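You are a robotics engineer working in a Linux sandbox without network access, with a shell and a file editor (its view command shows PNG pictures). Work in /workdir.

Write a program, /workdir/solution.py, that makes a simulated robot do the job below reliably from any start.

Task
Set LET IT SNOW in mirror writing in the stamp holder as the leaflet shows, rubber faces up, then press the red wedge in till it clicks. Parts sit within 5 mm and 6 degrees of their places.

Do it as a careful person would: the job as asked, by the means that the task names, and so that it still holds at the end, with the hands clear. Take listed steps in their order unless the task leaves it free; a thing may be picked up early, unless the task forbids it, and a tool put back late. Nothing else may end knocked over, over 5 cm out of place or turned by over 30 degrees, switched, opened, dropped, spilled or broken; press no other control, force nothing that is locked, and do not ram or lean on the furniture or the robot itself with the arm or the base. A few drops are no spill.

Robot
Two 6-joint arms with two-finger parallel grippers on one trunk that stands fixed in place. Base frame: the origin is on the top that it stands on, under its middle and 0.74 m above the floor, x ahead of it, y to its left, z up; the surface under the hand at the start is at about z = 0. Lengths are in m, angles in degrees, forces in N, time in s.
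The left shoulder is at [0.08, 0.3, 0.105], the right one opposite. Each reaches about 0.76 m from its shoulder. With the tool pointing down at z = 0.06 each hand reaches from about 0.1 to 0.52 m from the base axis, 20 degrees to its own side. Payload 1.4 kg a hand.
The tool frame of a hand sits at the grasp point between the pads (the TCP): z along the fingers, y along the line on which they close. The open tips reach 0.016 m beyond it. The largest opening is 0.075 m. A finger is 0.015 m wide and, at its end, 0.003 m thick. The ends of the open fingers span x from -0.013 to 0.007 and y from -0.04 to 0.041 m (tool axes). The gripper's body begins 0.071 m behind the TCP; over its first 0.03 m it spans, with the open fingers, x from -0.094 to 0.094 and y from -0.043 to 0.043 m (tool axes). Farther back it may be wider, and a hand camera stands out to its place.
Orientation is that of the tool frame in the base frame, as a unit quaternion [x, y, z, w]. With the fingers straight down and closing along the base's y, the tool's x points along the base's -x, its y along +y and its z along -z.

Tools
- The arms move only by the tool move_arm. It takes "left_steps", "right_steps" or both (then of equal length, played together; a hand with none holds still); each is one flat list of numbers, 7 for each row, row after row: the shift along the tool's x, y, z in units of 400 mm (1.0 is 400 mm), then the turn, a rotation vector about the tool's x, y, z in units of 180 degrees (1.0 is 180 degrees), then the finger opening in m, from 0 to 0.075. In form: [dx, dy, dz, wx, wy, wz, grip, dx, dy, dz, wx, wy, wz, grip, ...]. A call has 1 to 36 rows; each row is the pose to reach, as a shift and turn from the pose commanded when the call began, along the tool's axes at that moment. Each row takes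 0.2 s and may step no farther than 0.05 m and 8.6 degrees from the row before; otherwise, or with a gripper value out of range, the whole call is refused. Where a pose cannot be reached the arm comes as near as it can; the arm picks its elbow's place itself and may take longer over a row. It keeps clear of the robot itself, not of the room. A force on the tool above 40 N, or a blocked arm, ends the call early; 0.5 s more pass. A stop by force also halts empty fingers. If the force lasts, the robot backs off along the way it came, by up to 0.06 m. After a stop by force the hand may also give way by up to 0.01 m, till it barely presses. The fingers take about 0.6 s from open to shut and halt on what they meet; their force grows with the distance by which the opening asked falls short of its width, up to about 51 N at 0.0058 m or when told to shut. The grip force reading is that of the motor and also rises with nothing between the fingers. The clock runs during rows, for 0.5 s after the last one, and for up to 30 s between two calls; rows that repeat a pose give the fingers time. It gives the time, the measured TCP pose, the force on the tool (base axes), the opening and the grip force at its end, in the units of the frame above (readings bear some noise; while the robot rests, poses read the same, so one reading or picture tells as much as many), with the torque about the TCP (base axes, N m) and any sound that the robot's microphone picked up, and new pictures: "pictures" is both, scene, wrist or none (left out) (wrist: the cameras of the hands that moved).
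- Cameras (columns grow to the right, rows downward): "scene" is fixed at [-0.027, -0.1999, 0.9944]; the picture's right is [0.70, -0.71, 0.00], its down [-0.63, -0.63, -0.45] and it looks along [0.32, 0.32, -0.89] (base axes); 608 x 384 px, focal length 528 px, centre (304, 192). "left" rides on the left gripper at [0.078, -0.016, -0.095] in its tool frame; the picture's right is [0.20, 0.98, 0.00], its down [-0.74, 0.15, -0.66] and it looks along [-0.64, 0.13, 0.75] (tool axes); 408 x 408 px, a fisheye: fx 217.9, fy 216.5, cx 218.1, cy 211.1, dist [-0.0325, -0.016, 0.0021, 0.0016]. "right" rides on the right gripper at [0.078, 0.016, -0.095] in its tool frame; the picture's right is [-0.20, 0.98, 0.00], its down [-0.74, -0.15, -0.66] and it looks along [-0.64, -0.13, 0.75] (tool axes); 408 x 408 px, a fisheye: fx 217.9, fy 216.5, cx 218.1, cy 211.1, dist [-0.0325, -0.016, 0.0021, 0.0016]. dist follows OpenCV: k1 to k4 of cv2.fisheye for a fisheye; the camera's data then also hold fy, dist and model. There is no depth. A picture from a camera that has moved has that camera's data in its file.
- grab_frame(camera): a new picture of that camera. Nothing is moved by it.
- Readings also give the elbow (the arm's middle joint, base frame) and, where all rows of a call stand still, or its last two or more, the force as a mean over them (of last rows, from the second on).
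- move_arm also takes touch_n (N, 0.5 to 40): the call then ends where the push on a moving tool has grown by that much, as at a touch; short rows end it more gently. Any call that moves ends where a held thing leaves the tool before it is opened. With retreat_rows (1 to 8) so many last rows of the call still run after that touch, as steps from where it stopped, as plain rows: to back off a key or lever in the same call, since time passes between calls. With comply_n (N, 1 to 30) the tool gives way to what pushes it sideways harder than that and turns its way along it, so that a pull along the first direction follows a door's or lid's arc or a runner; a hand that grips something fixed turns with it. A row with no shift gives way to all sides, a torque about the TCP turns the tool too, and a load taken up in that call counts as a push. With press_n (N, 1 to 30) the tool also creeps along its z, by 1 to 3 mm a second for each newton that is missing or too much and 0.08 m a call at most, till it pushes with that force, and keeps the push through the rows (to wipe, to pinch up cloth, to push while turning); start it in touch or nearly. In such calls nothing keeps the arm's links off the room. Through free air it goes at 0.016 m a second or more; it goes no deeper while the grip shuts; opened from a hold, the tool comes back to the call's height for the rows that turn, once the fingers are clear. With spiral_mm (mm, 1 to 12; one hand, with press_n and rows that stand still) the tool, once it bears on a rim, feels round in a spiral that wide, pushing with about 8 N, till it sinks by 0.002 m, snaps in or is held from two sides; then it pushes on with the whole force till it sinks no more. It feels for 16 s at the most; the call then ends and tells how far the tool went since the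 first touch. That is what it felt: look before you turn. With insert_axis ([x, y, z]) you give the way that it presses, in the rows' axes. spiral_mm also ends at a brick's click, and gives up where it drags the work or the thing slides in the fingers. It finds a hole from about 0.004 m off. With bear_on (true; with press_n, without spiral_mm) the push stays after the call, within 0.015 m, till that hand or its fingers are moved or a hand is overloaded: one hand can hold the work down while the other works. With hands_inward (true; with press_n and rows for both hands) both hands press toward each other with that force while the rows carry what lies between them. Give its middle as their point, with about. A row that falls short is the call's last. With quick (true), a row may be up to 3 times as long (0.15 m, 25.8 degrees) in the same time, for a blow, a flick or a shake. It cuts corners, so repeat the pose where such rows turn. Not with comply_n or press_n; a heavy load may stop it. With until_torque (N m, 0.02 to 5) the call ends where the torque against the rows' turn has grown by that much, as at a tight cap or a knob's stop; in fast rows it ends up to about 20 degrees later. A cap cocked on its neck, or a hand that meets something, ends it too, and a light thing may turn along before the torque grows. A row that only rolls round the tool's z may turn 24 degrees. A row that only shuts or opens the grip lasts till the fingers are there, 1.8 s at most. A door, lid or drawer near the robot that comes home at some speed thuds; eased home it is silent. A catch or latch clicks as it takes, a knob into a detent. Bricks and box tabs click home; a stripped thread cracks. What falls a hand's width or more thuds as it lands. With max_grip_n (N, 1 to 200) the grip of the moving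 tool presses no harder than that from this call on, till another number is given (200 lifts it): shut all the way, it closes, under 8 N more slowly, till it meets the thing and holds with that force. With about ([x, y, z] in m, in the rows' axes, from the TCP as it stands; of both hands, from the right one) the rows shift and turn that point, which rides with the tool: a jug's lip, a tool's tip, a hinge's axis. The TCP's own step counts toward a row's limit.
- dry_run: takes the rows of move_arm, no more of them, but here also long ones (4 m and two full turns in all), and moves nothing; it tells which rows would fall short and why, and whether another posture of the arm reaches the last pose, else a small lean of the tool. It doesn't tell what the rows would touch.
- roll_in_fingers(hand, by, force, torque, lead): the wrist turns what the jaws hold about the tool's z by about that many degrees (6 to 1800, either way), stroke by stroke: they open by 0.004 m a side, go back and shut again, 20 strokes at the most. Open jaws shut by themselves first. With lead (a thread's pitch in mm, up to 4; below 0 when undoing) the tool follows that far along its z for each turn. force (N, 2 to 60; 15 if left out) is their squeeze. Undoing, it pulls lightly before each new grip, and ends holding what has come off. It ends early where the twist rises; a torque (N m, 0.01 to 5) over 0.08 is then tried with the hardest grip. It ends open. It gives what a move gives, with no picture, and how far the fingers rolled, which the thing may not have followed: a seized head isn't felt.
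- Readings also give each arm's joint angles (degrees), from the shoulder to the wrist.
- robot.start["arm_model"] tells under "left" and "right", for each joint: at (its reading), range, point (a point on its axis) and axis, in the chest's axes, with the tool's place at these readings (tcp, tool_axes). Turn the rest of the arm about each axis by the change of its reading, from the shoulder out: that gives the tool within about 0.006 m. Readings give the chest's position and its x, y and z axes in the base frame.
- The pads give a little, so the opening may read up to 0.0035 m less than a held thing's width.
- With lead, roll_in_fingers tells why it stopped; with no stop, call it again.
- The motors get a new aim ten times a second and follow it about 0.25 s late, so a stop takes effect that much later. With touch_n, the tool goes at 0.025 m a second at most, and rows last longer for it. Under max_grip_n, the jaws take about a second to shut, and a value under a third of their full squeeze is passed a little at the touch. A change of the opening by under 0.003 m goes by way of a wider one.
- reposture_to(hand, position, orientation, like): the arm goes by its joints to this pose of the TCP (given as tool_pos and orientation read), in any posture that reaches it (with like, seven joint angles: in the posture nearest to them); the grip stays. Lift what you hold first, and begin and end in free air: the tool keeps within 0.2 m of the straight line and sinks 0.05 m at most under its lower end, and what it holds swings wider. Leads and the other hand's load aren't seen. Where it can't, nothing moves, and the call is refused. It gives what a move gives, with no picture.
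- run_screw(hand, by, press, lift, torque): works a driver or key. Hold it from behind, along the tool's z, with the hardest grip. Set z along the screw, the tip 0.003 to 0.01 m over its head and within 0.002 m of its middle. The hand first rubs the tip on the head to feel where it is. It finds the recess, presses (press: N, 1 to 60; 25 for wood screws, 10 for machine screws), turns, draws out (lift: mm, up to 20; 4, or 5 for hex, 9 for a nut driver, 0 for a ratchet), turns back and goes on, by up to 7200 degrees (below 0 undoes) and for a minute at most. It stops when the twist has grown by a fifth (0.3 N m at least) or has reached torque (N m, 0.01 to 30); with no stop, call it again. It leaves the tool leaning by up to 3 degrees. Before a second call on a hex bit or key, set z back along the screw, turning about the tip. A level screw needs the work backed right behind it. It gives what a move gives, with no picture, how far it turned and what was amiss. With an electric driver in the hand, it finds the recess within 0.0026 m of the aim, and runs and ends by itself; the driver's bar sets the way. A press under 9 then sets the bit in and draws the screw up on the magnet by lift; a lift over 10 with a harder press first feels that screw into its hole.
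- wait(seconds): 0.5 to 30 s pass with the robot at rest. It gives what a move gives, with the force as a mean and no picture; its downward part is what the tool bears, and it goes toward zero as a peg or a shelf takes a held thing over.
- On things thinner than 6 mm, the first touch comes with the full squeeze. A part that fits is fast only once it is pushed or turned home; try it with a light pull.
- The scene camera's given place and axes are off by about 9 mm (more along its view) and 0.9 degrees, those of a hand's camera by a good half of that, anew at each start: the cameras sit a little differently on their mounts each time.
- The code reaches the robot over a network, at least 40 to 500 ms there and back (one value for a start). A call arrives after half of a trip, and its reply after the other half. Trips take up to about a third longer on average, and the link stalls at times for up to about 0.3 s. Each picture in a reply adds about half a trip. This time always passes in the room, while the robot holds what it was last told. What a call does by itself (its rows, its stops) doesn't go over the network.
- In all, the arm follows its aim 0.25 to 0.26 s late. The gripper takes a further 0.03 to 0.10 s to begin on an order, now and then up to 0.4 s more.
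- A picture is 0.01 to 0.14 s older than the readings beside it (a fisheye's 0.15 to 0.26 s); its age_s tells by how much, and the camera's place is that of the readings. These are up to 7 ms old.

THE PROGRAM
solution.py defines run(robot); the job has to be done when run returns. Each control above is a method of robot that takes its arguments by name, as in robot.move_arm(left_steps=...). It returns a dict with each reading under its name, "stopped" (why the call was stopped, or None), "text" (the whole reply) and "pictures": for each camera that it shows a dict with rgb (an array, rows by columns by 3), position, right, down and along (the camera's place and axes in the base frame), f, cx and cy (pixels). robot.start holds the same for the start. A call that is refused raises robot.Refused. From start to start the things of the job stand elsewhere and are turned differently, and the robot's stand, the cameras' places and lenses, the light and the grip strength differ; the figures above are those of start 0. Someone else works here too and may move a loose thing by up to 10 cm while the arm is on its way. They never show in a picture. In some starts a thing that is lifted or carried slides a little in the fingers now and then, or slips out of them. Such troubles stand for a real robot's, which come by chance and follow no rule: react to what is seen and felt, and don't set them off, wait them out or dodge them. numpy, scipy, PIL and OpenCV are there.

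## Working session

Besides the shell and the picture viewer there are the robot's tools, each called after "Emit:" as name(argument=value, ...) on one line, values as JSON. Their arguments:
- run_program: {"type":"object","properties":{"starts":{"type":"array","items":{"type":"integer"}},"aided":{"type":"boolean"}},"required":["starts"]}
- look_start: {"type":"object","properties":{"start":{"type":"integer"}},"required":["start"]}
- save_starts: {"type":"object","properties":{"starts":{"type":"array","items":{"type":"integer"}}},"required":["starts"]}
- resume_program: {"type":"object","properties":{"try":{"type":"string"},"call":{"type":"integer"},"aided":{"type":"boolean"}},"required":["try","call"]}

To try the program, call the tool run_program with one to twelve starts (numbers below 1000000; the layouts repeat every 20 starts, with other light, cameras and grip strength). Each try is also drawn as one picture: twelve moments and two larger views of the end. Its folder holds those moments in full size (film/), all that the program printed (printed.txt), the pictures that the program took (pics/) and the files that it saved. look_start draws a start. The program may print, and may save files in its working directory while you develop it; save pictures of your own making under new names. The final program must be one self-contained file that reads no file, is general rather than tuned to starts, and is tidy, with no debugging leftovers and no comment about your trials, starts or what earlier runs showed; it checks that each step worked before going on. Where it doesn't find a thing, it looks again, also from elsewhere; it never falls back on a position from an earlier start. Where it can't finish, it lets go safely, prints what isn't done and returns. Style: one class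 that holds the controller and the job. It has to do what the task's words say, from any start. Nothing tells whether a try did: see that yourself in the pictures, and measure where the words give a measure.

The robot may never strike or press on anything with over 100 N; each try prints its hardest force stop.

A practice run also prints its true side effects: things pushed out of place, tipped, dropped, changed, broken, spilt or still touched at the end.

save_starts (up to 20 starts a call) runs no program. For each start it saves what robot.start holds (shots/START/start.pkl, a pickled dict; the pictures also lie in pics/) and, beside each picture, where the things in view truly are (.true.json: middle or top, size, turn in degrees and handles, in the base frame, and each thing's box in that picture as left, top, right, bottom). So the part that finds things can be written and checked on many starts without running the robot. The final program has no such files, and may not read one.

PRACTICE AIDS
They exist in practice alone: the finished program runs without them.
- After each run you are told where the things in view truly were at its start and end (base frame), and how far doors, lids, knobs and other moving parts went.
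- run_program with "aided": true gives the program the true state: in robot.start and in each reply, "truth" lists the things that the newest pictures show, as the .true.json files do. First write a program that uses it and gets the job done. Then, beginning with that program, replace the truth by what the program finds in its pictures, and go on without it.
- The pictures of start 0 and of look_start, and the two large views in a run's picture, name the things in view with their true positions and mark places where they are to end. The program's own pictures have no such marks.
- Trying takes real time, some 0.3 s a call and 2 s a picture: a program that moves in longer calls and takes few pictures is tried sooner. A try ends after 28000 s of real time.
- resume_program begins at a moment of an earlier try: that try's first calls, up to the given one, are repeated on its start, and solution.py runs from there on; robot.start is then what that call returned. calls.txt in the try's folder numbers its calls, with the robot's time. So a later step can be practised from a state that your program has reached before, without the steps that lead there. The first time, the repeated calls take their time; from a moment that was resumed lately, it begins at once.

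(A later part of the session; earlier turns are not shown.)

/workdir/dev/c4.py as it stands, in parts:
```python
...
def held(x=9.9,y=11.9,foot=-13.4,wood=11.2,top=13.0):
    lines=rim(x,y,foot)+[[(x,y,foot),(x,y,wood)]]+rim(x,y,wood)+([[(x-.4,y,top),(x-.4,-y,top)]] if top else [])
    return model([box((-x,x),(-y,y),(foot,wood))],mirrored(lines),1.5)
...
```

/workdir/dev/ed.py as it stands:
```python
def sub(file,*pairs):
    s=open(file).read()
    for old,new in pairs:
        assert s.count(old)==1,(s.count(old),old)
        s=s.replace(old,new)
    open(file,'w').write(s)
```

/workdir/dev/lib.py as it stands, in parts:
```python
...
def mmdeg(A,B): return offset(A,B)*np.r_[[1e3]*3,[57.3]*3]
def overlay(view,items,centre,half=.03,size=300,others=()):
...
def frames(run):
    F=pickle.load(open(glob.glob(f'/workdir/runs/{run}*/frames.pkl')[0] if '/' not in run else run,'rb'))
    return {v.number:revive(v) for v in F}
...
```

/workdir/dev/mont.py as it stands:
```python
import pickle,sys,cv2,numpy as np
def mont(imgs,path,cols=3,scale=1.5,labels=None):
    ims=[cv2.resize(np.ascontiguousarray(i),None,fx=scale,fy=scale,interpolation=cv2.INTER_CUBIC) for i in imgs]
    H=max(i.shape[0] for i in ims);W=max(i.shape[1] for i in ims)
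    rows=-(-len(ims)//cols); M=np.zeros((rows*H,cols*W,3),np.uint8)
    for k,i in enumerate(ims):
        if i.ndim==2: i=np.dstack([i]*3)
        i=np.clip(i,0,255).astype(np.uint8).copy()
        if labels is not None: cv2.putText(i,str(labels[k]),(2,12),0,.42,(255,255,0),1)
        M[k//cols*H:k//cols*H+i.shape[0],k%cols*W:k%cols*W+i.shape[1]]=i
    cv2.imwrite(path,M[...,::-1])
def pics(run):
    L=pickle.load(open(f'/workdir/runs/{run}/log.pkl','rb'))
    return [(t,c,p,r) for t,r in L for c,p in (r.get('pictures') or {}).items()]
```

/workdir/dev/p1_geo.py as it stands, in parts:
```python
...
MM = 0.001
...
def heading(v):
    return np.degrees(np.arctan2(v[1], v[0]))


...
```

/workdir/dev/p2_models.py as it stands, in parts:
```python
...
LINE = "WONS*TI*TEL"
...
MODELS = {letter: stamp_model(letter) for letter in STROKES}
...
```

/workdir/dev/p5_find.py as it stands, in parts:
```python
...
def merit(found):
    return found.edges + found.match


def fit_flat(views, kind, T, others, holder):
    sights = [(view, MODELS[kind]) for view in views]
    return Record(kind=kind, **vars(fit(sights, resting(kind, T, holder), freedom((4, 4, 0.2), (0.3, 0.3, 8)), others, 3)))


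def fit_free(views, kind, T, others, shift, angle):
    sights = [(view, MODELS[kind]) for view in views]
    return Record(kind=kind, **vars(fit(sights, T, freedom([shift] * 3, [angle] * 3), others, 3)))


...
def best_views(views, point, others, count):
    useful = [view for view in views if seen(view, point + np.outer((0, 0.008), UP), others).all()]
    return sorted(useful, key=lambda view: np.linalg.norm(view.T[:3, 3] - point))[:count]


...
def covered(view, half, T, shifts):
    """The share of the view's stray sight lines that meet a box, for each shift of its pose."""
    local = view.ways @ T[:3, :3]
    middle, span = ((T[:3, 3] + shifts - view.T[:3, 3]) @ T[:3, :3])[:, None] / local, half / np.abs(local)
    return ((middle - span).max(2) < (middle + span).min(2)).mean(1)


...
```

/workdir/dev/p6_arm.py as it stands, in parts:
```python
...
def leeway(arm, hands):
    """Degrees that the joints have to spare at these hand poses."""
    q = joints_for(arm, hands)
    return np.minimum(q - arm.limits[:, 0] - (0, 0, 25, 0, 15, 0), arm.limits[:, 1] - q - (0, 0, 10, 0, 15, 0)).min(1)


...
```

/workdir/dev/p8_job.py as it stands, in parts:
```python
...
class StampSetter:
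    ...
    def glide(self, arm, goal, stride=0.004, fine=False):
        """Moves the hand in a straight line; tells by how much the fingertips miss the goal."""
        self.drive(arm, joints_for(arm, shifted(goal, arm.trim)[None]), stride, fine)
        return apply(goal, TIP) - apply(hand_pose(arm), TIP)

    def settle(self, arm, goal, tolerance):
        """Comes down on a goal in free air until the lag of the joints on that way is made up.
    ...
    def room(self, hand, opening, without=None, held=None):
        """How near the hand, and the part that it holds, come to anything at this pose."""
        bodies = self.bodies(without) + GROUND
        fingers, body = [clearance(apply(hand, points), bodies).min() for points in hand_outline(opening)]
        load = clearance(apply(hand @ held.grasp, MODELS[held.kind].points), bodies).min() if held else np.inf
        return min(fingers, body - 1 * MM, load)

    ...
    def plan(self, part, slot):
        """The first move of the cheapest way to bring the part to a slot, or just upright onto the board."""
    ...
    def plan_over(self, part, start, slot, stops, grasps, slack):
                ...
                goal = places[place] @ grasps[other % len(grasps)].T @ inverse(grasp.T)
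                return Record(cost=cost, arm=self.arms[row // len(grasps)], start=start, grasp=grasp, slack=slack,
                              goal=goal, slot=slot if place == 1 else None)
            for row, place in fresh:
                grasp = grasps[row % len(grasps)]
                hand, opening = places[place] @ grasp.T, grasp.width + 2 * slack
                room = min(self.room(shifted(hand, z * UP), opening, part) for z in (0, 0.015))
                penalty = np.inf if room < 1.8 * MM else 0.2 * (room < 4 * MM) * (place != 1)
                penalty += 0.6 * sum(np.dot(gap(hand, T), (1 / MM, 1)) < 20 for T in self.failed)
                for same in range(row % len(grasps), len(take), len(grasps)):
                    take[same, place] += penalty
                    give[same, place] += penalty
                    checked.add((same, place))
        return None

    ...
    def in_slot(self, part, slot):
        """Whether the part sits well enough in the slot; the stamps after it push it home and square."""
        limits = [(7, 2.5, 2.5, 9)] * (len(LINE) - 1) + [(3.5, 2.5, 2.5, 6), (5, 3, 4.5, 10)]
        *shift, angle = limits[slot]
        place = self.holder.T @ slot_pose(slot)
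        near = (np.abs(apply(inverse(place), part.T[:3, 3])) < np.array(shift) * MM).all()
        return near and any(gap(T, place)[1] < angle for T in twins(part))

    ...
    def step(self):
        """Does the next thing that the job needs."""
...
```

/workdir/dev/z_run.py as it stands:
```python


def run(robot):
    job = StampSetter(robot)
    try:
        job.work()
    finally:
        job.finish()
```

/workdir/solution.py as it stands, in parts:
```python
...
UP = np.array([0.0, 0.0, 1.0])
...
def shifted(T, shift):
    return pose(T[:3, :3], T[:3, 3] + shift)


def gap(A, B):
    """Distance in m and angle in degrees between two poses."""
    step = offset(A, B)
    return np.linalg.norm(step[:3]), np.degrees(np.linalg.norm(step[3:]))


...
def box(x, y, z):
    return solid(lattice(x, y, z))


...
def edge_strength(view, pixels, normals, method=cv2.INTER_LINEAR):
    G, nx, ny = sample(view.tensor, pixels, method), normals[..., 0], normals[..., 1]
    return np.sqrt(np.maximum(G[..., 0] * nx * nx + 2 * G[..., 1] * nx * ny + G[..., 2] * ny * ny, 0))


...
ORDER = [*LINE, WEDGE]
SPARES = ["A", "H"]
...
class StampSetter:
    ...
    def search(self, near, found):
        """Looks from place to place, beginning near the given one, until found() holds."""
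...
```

```bash
cd /workdir/dev; cat > i4.py <<'E'
from lib import *
F=frames('037_start418')
c=np.array([-0.095,-0.06,0.034])
ims=[overlay(F[n],[],c,.03,330) for n in (15,16,17,18,20,21)]
cv2.imwrite('/tmp/o.png',np.vstack([np.hstack(ims[:3]),np.hstack(ims[3:])])[...,::-1])
for n in (16,17,18,20,21):
    v=F[n]; T=[T for k,T in v.parts if k=='O'][0]; others=[(s,U) for k,U in v.parts if k!='O' for s in MODELS[k].solids]
    H=Record(kind='holder',T=[T for k,T in v.parts if k=='holder'][0])
    a=fit_flat([v],'O',T,others,H); b=fit_free([v],'O',T,others,2,5)
    print(n,(v.T[:3,3]-c).round(2),f'{merit(a):.2f} {merit(b):.2f}',mmdeg(b.T,T))
E
python3 i4.py; sed -n 19,73p p5_find.py; grep -h "TRUE holder" ../runs/03[3567]_start*/log.txt | python3 -c "
import sys,re,collections
c=collections.Counter()
for l in sys.stdin:
    for k,a,t in re.findall(r'(\S+?)\[([^\]]*)\]-?\d+/(\d+)',l.split(']',1)[1]):
        x,y,z=map(float,a.split())
        if z==15 and t=='0' and k!='wedge': c[round(y*2)/2]+=1
print(sorted(c.items()))"
```

```text
16 [-0.07 -0.01  0.14] 1.39 1.44 [ 0.28 -0.29 -1.13 -1.97  1.83 -1.57]
17 [ 0.01 -0.01  0.16] 1.35 1.45 [ 0.3  -0.06 -1.04 -0.95 -1.66 -0.95]
18 [ 0.09 -0.01  0.16] 1.40 1.49 [-0.67 -0.62 -1.43 -4.28 -1.26  0.54]
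20 [ 0.01 -0.    0.14] 1.24 1.33 [-0.37 -0.47 -1.63 -2.36  1.29 -0.08]
21 [0.08 0.02 0.14] 1.47 1.57 [-0.77 -0.81 -1.61 -3.46 -1.34  0.62]
def half_size(kind):
    return np.array([8, 12, 16] if kind == WEDGE else [10, 12, 15]) * MM


def in_channel(T, holder):
    return holder is not None and (np.abs(apply(inverse(holder.T), T[:3, 3])) < (0.12, 0.007, 0.035)).all()


def beside_holder(points, holder):
    """How far the points are outside the holder's outline."""
    return (np.abs(apply(inverse(holder.T), points)[..., :2]) - (0.135, 0.029)).max(-1) if holder else np.inf


def resting(kind, T, holder):
    """The nearest pose in which the part lies flat on what is under it."""
    floor = holder.T if in_channel(T, holder) else pose(None, ground(T[:3, 3]) * UP)
    local = inverse(floor) @ T
    k = np.abs(local[2, :3]).argmax()
    up = local[:3, k] * np.sign(local[2, k])
    axis = np.cross(up, UP)
    level = Rotation.from_rotvec(unit(axis) * np.arctan2(np.linalg.norm(axis), up[2])).as_matrix()
    return floor @ pose(level @ local[:3, :3], (*local[:2, 3], half_size(kind)[k]))


def leans(part, holder):
    distance, angle = gap(part.T, resting(part.kind, part.T, holder))
    return distance > 6 * MM or angle > 6


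def merit(found):
    return found.edges + found.match


def fit_flat(views, kind, T, others, holder):
    sights = [(view, MODELS[kind]) for view in views]
    return Record(kind=kind, **vars(fit(sights, resting(kind, T, holder), freedom((4, 4, 0.2), (0.3, 0.3, 8)), others, 3)))


def fit_free(views, kind, T, others, shift, angle):
    sights = [(view, MODELS[kind]) for view in views]
    return Record(kind=kind, **vars(fit(sights, T, freedom([shift] * 3, [angle] * 3), others, 3)))


def allow_lean(views, flat, T, others, holder):
    """The flat fit of a part, or one from T in which it leans, where that suits the pictures clearly better."""
    if flat.edges > 0.55 and not 0 < flat.match < 0.85:
        return flat
    free = fit_free(views, flat.kind, T, others, 4, 10)
    distance, angle = gap(free.T, resting(flat.kind, free.T, holder))
    lowest = free.T[2, 3] - np.abs(free.T[2, :3]) @ half_size(flat.kind)
    floor = apply(inverse(holder.T), free.T[:3, 3])[2] - free.T[2, 3] if in_channel(free.T, holder) else 0
    better = merit(free) > merit(flat) + 0.15 and (distance > 8 * MM or angle > 9) and lowest + floor > -1.5 * MM
    return free if better else flat


[(-1.5, 6), (-1.0, 131), (-0.5, 540), (0.0, 1565), (0.5, 503), (1.0, 210), (1.5, 34), (2.0, 14)]
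```

View /tmp/o.png

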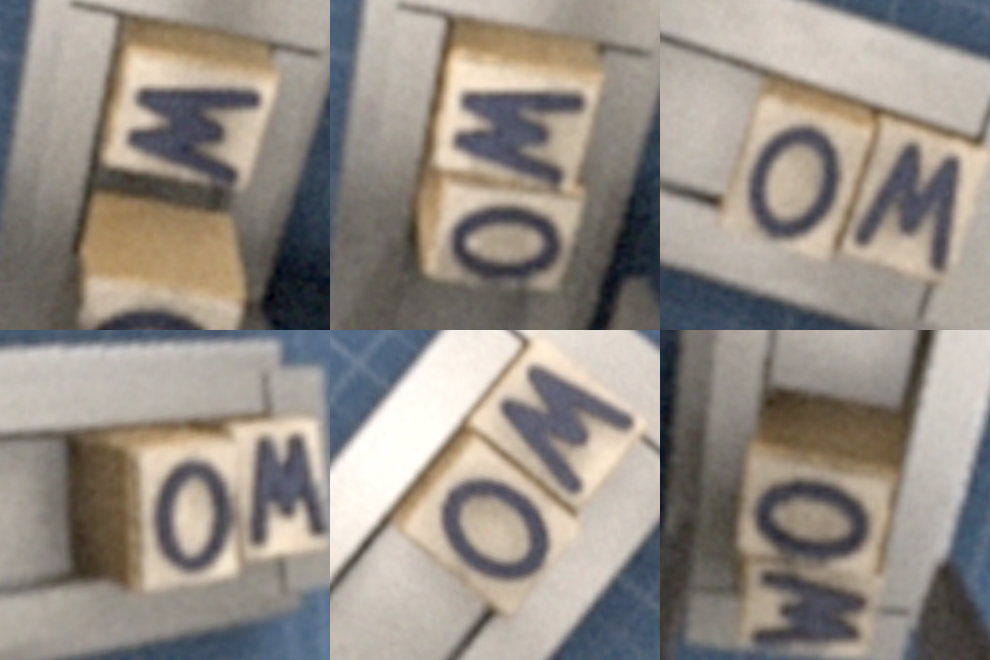

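```bash
cd /workdir/dev; cat > /tmp/e.py <<'E'
from ed import sub
sub('p8_job.py',
("limits = [(7, 2.5, 2.5, 9)] * (len(LINE) - 1) + [(3.5, 2.5, 2.5, 6), (5, 3, 4.5, 10)]","limits = [(7, 2.3, 2.5, 9)] * (len(LINE) - 1) + [(3.5, 2.3, 2.5, 6), (5, 3, 4.5, 10)]"),
('''                penalty += 0.6 * sum(''','''                penalty += 2 * (place == 0 and self.room(hand, grasp.width, part) < 0.5 * MM)
                penalty += 0.6 * sum('''))
E
PYTHONPATH=. python3 /tmp/e.py; ls ../runs/037_start418/state*.pkl | sed 's/.*state//;s/.pkl//' | sort -n | head -12 | tr '\n' ' '; cat > i5.py <<'E'
from lib import *
import __main__
d,B,n=pickle.load(open(sys.argv[1],'rb'))
job=StampSetter(Record(start={})); vars(job).update(d)
O=[p for p in job.parts if p.kind=='O'][0]; W=[p for p in job.parts if p.kind=='W'][0]
print((O.T[:3,3]*1e3).round(1),(W.T[:3,3]*1e3).round(1))
for slot in (1,None):
    t=time.time(); m=job.plan(O,slot); print(m.arm.side,m.cost,m.slot,heading(m.start[:,0]),job.room(m.start@m.grasp.T,m.grasp.width,O)*1e3,time.time()-t)
E
python3 i5.py ../runs/037_start418/state76.pkl
```

```text
18 42 68 74 76 98 104 106 121 143 161 179 [-89.7 -56.7  36. ] [-109.9  -58.9   36. ]
left 1.2055464011581902 1 -2.6450688897499335 2.80851645265668 0.25597310066223145
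left 1.3866768224864843 None -2.6450688897499335 2.80851645265668 1.0395736694335938
```

```bash
cd /workdir/dev; sed 's/^from lib import \*/from lib import *\nexec(open("p8_job.py").read().replace("penalty += 2 *","penalty += 0 *"))/' i5.py > i6.py; python3 i6.py ../runs/037_start418/state76.pkl
```

```text
[-89.7 -56.7  36. ] [-109.9  -58.9   36. ]
left 1.2053393693782077 1 177.35493111025005 -1.6929449203096862 0.14031410217285156
left 1.3864697907065018 None 177.35493111025005 -1.6929449203096862 0.6372113227844238
```

```bash
cd /workdir/dev; cat p[0-9]_*.py z_run.py > ../solution.py; cd ..; python3 - <<'E'
import ast,re
s=open('solution.py').read(); t=ast.parse(s)
names=[n.name for n in ast.walk(t) if isinstance(n,(ast.FunctionDef,ast.ClassDef))]+[x.id for n in t.body if isinstance(n,ast.Assign) for x in ast.walk(n.targets[0]) if isinstance(x,ast.Name)]
print('unused',[n for n in names if len(re.findall(r'\b'+n+r'\b',s))<2])
print('classes',[n.name for n in ast.walk(t) if isinstance(n,ast.ClassDef)],'lines',s.count('\n'),'longest',max(map(len,s.split('\n'))),'>130:',sum(len(l)>130 for l in s.split('\n')))
print([l.strip() for l in s.split('\n') if re.search(r'print\(|open\(|pickle|truth|import ',l)])
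print([l.strip() for l in s.split('\n') if '#' in l])
for f in ast.walk(t):
    if isinstance(f,ast.FunctionDef):
        used={n.id for n in ast.walk(f) if isinstance(n,ast.Name) and isinstance(n.ctx,ast.Load)}
        st={n.id for n in ast.walk(f) if isinstance(n,ast.Name) and isinstance(n.ctx,ast.Store)}|{a.arg for a in f.args.args}
        u=st-used-{'_','self'}
        if u: print(f.name,u)
E
sed -n 1,20p solution.py; cat dev/p4_board.py
```

```text
unused ['run', '__init__']
classes ['StampSetter'] lines 1967 longest 137 >130: 1
['import itertools', 'from types import SimpleNamespace as Record', 'import cv2', 'import numpy as np', 'from scipy.spatial import ConvexHull', 'from scipy.spatial.transform import Rotation', 'print("Not done. Not seen in place:", ", ".join(missing) or "nothing", "- wedge locked:", self.locked)', 'print("Done: the line is set and the wedge has clicked.")']
['# ---------------------------------------------------------------- geometry', "# ---------------------------------------------------------------- models, in mm about each part's middle", '# ---------------------------------------------------------------- pictures', '# ---------------------------------------------------------------- the board, whose middle is the origin of all poses', '# ---------------------------------------------------------------- finding the parts', '# ---------------------------------------------------------------- arms', "# What is calibrated: the arm's stand and the camera's mount (m, rad), and for each joint", '# its zero, gain, sag and backlash (degrees). DRIFT is how far each may wander between pictures.', '# ---------------------------------------------------------------- planning', '# ---------------------------------------------------------------- the job',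 '# -------- moving', '# -------- looking', '# -------- planning', '# -------- handling', '# -------- the steps of the job']
"""Sets LET IT SNOW in mirror writing in the stamp holder and locks the line with the red wedge.

The hand cameras are located on the printed grid of the board, which also calibrates the arms.
Every part is measured by fitting its model to the pictures, before and after each step.
"""
import itertools
from types import SimpleNamespace as Record

import cv2
import numpy as np
from scipy.spatial import ConvexHull
from scipy.spatial.transform import Rotation

MM = 0.001
UP = np.array([0.0, 0.0, 1.0])


# ---------------------------------------------------------------- geometry

def pose(rotation=None, position=(0, 0, 0)):

# ---------------------------------------------------------------- the board, whose middle is the origin of all poses

BOARD_HALF = np.array([310.0, 150.0]) * MM
BOARD_TOP = 9 * MM
GRID = 10 * MM


def beyond_board(points):
    return (np.abs(points[..., :2]) - BOARD_HALF).max(-1)


def ground(points):
    return np.where(beyond_board(points) < 5 * MM, BOARD_TOP, 0.0)


def board_votes(view, T):
    """Points in the plane of the board, each with its vote for or against being on the board."""
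    directions = rays(view, view.pixels[::3, ::3])
    points = on_plane(T, directions, BOARD_TOP)
    colour = view.image[::3, ::3]
    votes = is_blue(colour) * 3.0 - is_wood(colour)
    keep = (view.usable[::3, ::3] > 0) & (directions @ T[2, :3] < -0.4) & (votes != 0)
    return points[keep], votes[keep]


def find_board(view):
    """The pose of the board in the base frame, with its y away from the robot, or None."""
    points, votes = board_votes(view, view.T)
    bins = np.arange(-1.0, 1.0, 5 * MM)
    size = tuple(np.round(2 * BOARD_HALF / (5 * MM)).astype(int)[::-1])
    best = (300, None)
    for yaw in np.arange(-130.0, -50.0):
        local = points @ turn("z", yaw)
        tally = np.histogram2d(local[:, 0], local[:, 1], (bins, bins), weights=votes)[0]
        tally = cv2.GaussianBlur(cv2.boxFilter(tally, -1, size, normalize=False), (0, 0), 1.5)
        if tally.max() > best[0]:
            middle = bins[list(np.unravel_index(tally.argmax(), tally.shape))]
            best = (tally.max(), pose(turn("z", yaw), turn("z", yaw) @ np.r_[middle, 0]))
    return best[1]


def grid_marks(view):
    """Pixels on the bright lines of the board, with each line's normal and strength."""
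    blue = cv2.morphologyEx(is_blue(view.image).astype(np.uint8), cv2.MORPH_CLOSE, np.ones((3, 3)))
    grey = cv2.GaussianBlur(np.log(view.rgb[..., :2].astype(np.float32).sum(2) + 20), (0, 0), 1.0)
    gy, gx = np.gradient(grey)
    xx, xy, yy = [cv2.Sobel(grey, -1, 2 - n, n) / 4 for n in range(3)]
    angle = 0.5 * np.arctan2(-2 * xy, yy - xx)
    nx, ny = np.cos(angle), np.sin(angle)
    across = xx * nx * nx + 2 * xy * nx * ny + yy * ny * ny
    crest = -(gx * nx + gy * ny) / np.minimum(across, -1e-6)
    strength = -across - np.abs(xx + yy - across)
    found = (cv2.erode(blue & view.usable, np.ones((7, 7))) > 0) & (np.abs(crest) < 0.6) & (strength > 0.002)
    best = np.argsort(-strength[found])[:3500]
    normals = np.c_[nx[found], ny[found]][best]
    return view.pixels[found][best] + normals * crest[found][best, None], normals, strength[found][best]


def locate_on_grid(view, doubt):
    """The camera's pose from the board's grid, or None; view.T is right to about doubt."""
    T = view.T
    pixels, normals, strength = grid_marks(view)
    if len(pixels) < 400:
        return None
    directions = rays(view, pixels)
    points = on_plane(T, directions, BOARD_TOP)
    along, across = [np.abs(on_plane(T, rays(view, pixels + step), BOARD_TOP) - points)[:, :2]
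                     for step in (normals[:, ::-1] * (-1, 1), normals)]
    axes = np.eye(3)[along.argmin(1)]
    scale = (across * axes[:, :2]).sum(1) + 1e-6
    keep = (along.min(1) < 0.4 * along.max(1)) & (scale < 2.2 * MM)
    if keep.sum() < 300:
        return None
    directions, points, axes, scale, strength = [v[keep] for v in (directions, points, axes, scale, strength)]
    trust = np.minimum(strength / np.median(strength), 2.5)

    phase = trust * np.exp(2j * np.pi * (points * axes).sum(1) / GRID - (scale / (1.5 * MM)) ** 2)
    distance = np.linalg.norm(points[::len(points) // 150, None] - points, axis=2)
    agreement = np.exp(-0.5 * (distance / 0.014) ** 2) @ (phase[:, None] * axes[:, :2])
    seed = np.abs(agreement).min(1).argmax()
    T = shifted(T, np.r_[-np.angle(agreement[seed]) / (2 * np.pi) * GRID, 0])
    for radius, spread in zip(np.r_[np.geomspace(0.02, 0.2, 9), 1, 1, 1, 1], np.r_[2, [1.5] * 8, 1.2, 1, 0.8, 0.7]):
        points = on_plane(T, directions, BOARD_TOP)
        lever = points - T[:3, 3]
        pull = axes - UP * ((lever * axes).sum(1) / lever[:, 2])[:, None]
        rows = np.c_[pull, np.cross(lever, pull)] / scale[:, None]
        lines = (points * axes).sum(1) / GRID
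        miss = (lines.round() - lines) * GRID / scale
        weight = trust * (distance[seed] < radius) / (1 + (miss / spread) ** 2) ** 2
        damping = np.diag(np.array([0.02, 0.02, 0.01, 0.05, 0.05, 0.05]) ** -2)
        T = nudge(T, np.linalg.solve(rows.T @ (rows * weight[:, None]) + damping, rows.T @ (weight * miss)))
    good = np.abs(miss) < 0.7
    if good.mean() < 0.68 or (good @ axes[:, :2]).min() < 100:
        return None
    return shifted(T, grid_count(view, T, lines[good].round(), axes[good], (strength * scale)[good], doubt))


def grid_count(view, T, lines, axes, boldness, doubt):
    """The shift by whole squares that best suits the bold fifth lines, the board's rim and the expected place."""
    points, votes = board_votes(view, T)
    counts, shift = np.arange(-7, 8), np.zeros(3)
    for a in (0, 1):
        groups = [boldness[(axes[:, a] > 0) & ((lines + n) % 5 == 0)] for n in counts]
        bold = np.array([g.mean() if len(g) > 3 else np.median(boldness) for g in groups])
        strip = np.abs(points[:, 1 - a]) < BOARD_HALF[1 - a] - 2 * GRID
        fill = (np.abs(points[strip, a] + counts[:, None] * GRID) < BOARD_HALF[a]) @ votes[strip]
        surprise = ((T[a, 3] + counts * GRID - view.T[a, 3]) / doubt) ** 2 / 2
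        shift[a] = GRID * counts[np.argmax(20 * np.log(bold) + fill / 25 - surprise)]
    return shift
```

```bash
cd /workdir/dev; awk 'length>126{print FILENAME": "FNR": "$0}' p[0-9]_*.py
```

```text
p5_find.py: 275:     found = max(fits, key=lambda f: f.edges * f.count + 100 * sum(covered(view, half, f.T, np.zeros((1, 3))) for view in marked))
p5_find.py: 340:     moved = np.linalg.norm(np.cross(step[:3], sight)) / (2 * MM), abs(step[:3] @ sight) / (7 * MM), gap(trials[best].T, expected)[1] / 10
p5_find.py: 373:             along_it, across_it = [np.tanh(edge_strength(view, pixels, n) / 0.1) for n in (normals, normals[:, ::-1] * (1, -1))]
p5_find.py: 378:     views = list({id(view): view for d in (0.0, 0.13, 0.25) for view in best_views(views, spot - d * way, others, 2)}.values())
p6_arm.py: 107:     leaning[:, :3, :3] = Rotation.from_rotvec(np.outer(np.arange(25) * 1.5, sideways), degrees=True).as_matrix() @ hand[:3, :3]
p8_job.py: 465:         if not self.settle(arm, shifted(goal, 0.016 * UP), (1.5, 1.5, 2.0)) or np.linalg.norm(self.glide(arm, goal)) > 4.5 * MM:
p8_job.py: 574:             if leeway(arm, np.array([entry, end])).min() < 0 or self.room(entry, arm.held.width + 0.01, held=arm.held) < -1 * MM:
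p8_job.py: 658:         near = [p for p in self.parts if p is not part and not p.seated and p.kind not in SPARES and gap(p.T, part.T)[0] < 0.07]
p8_job.py: 695:             return self.search(self.last_seen, lambda: any(p.kind in (None, ORDER[slot]) and not p.seated for p in self.parts))
p8_job.py: 712:             self.fixtures += [(box((-45, 45), (-45, 45), (0, 130)), arm.stand), (box((-40, 40), (-104, 104), (0, 8)), arm.stand)]
```

```bash
cd /workdir/dev; cat > /tmp/e.py <<'E'
from ed import sub
sub('p5_find.py',
("    found = max(fits, key=lambda f: f.edges * f.count + 100 * sum(covered(view, half, f.T, np.zeros((1, 3))) for view in marked))",
 "    found = max(fits, key=lambda f: f.edges * f.count\n                + 100 * sum(covered(view, half, f.T, np.zeros((1, 3))) for view in marked))"),
("    moved = np.linalg.norm(np.cross(step[:3], sight)) / (2 * MM), abs(step[:3] @ sight) / (7 * MM), gap(trials[best].T, expected)[1] / 10",
 "    moved = (np.linalg.norm(np.cross(step[:3], sight)) / (2 * MM), abs(step[:3] @ sight) / (7 * MM),\n             gap(trials[best].T, expected)[1] / 10)"),
("            along_it, across_it = [np.tanh(edge_strength(view, pixels, n) / 0.1) for n in (normals, normals[:, ::-1] * (1, -1))]",
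 "            along_it, across_it = [np.tanh(edge_strength(view, pixels, n) / 0.1)\n                                   for n in (normals, normals[:, ::-1] * (1, -1))]"),
("    views = list({id(view): view for d in (0.0, 0.13, 0.25) for view in best_views(views, spot - d * way, others, 2)}.values())",
 "    views = list({id(view): view for d in (0.0, 0.13, 0.25)\n                  for view in best_views(views, spot - d * way, others, 2)}.values())"))
sub('p6_arm.py',
("    leaning[:, :3, :3] = Rotation.from_rotvec(np.outer(np.arange(25) * 1.5, sideways), degrees=True).as_matrix() @ hand[:3, :3]",
 "    leans_by = Rotation.from_rotvec(np.outer(np.arange(25) * 1.5, sideways), degrees=True)\n    leaning[:, :3, :3] = leans_by.as_matrix() @ hand[:3, :3]"))
sub('p8_job.py',
("        if not self.settle(arm, shifted(goal, 0.016 * UP), (1.5, 1.5, 2.0)) or np.linalg.norm(self.glide(arm, goal)) > 4.5 * MM:",
 "        settled = self.settle(arm, shifted(goal, 0.016 * UP), (1.5, 1.5, 2.0))\n        if not settled or np.linalg.norm(self.glide(arm, goal)) > 4.5 * MM:"),
("            if leeway(arm, np.array([entry, end])).min() < 0 or self.room(entry, arm.held.width + 0.01, held=arm.held) < -1 * MM:",
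 "            reachable = leeway(arm, np.array([entry, end])).min() >= 0\n            if not reachable or self.room(entry, arm.held.width + 0.01, held=arm.held) < -1 * MM:"),
("        near = [p for p in self.parts if p is not part and not p.seated and p.kind not in SPARES and gap(p.T, part.T)[0] < 0.07]",
 "        movable = [p for p in self.parts if p is not part and not p.seated and p.kind not in SPARES]\n        near = [p for p in movable if gap(p.T, part.T)[0] < 0.07]"),
("            return self.search(self.last_seen, lambda: any(p.kind in (None, ORDER[slot]) and not p.seated for p in self.parts))",
 "            kinds = None, ORDER[slot]\n            return self.search(self.last_seen, lambda: any(p.kind in kinds and not p.seated for p in self.parts))"),
("            self.fixtures += [(box((-45, 45), (-45, 45), (0, 130)), arm.stand), (box((-40, 40), (-104, 104), (0, 8)), arm.stand)]",
 "            self.fixtures += [(box((-45, 45), (-45, 45), (0, 130)), arm.stand),\n                              (box((-40, 40), (-104, 104), (0, 8)), arm.stand)]"))
E
PYTHONPATH=. python3 /tmp/e.py; cat p[0-9]_*.py z_run.py > ../solution.py; cp ../solution.py final_038.py; python3 i5.py ../runs/037_start418/state76.pkl; cd ..; python3 -c "import solution"; rm -rf __pycache__; md5sum solution.py
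```

```text
[-89.7 -56.7  36. ] [-109.9  -58.9   36. ]
left 1.2055464011581902 1 -2.6450688897499335 2.80851645265668 0.2684745788574219
left 1.3866768224864843 None -2.6450688897499335 2.80851645265668 0.9682238101959229
dae701397c0948a591611cc6e69ff38e  solution.py
```

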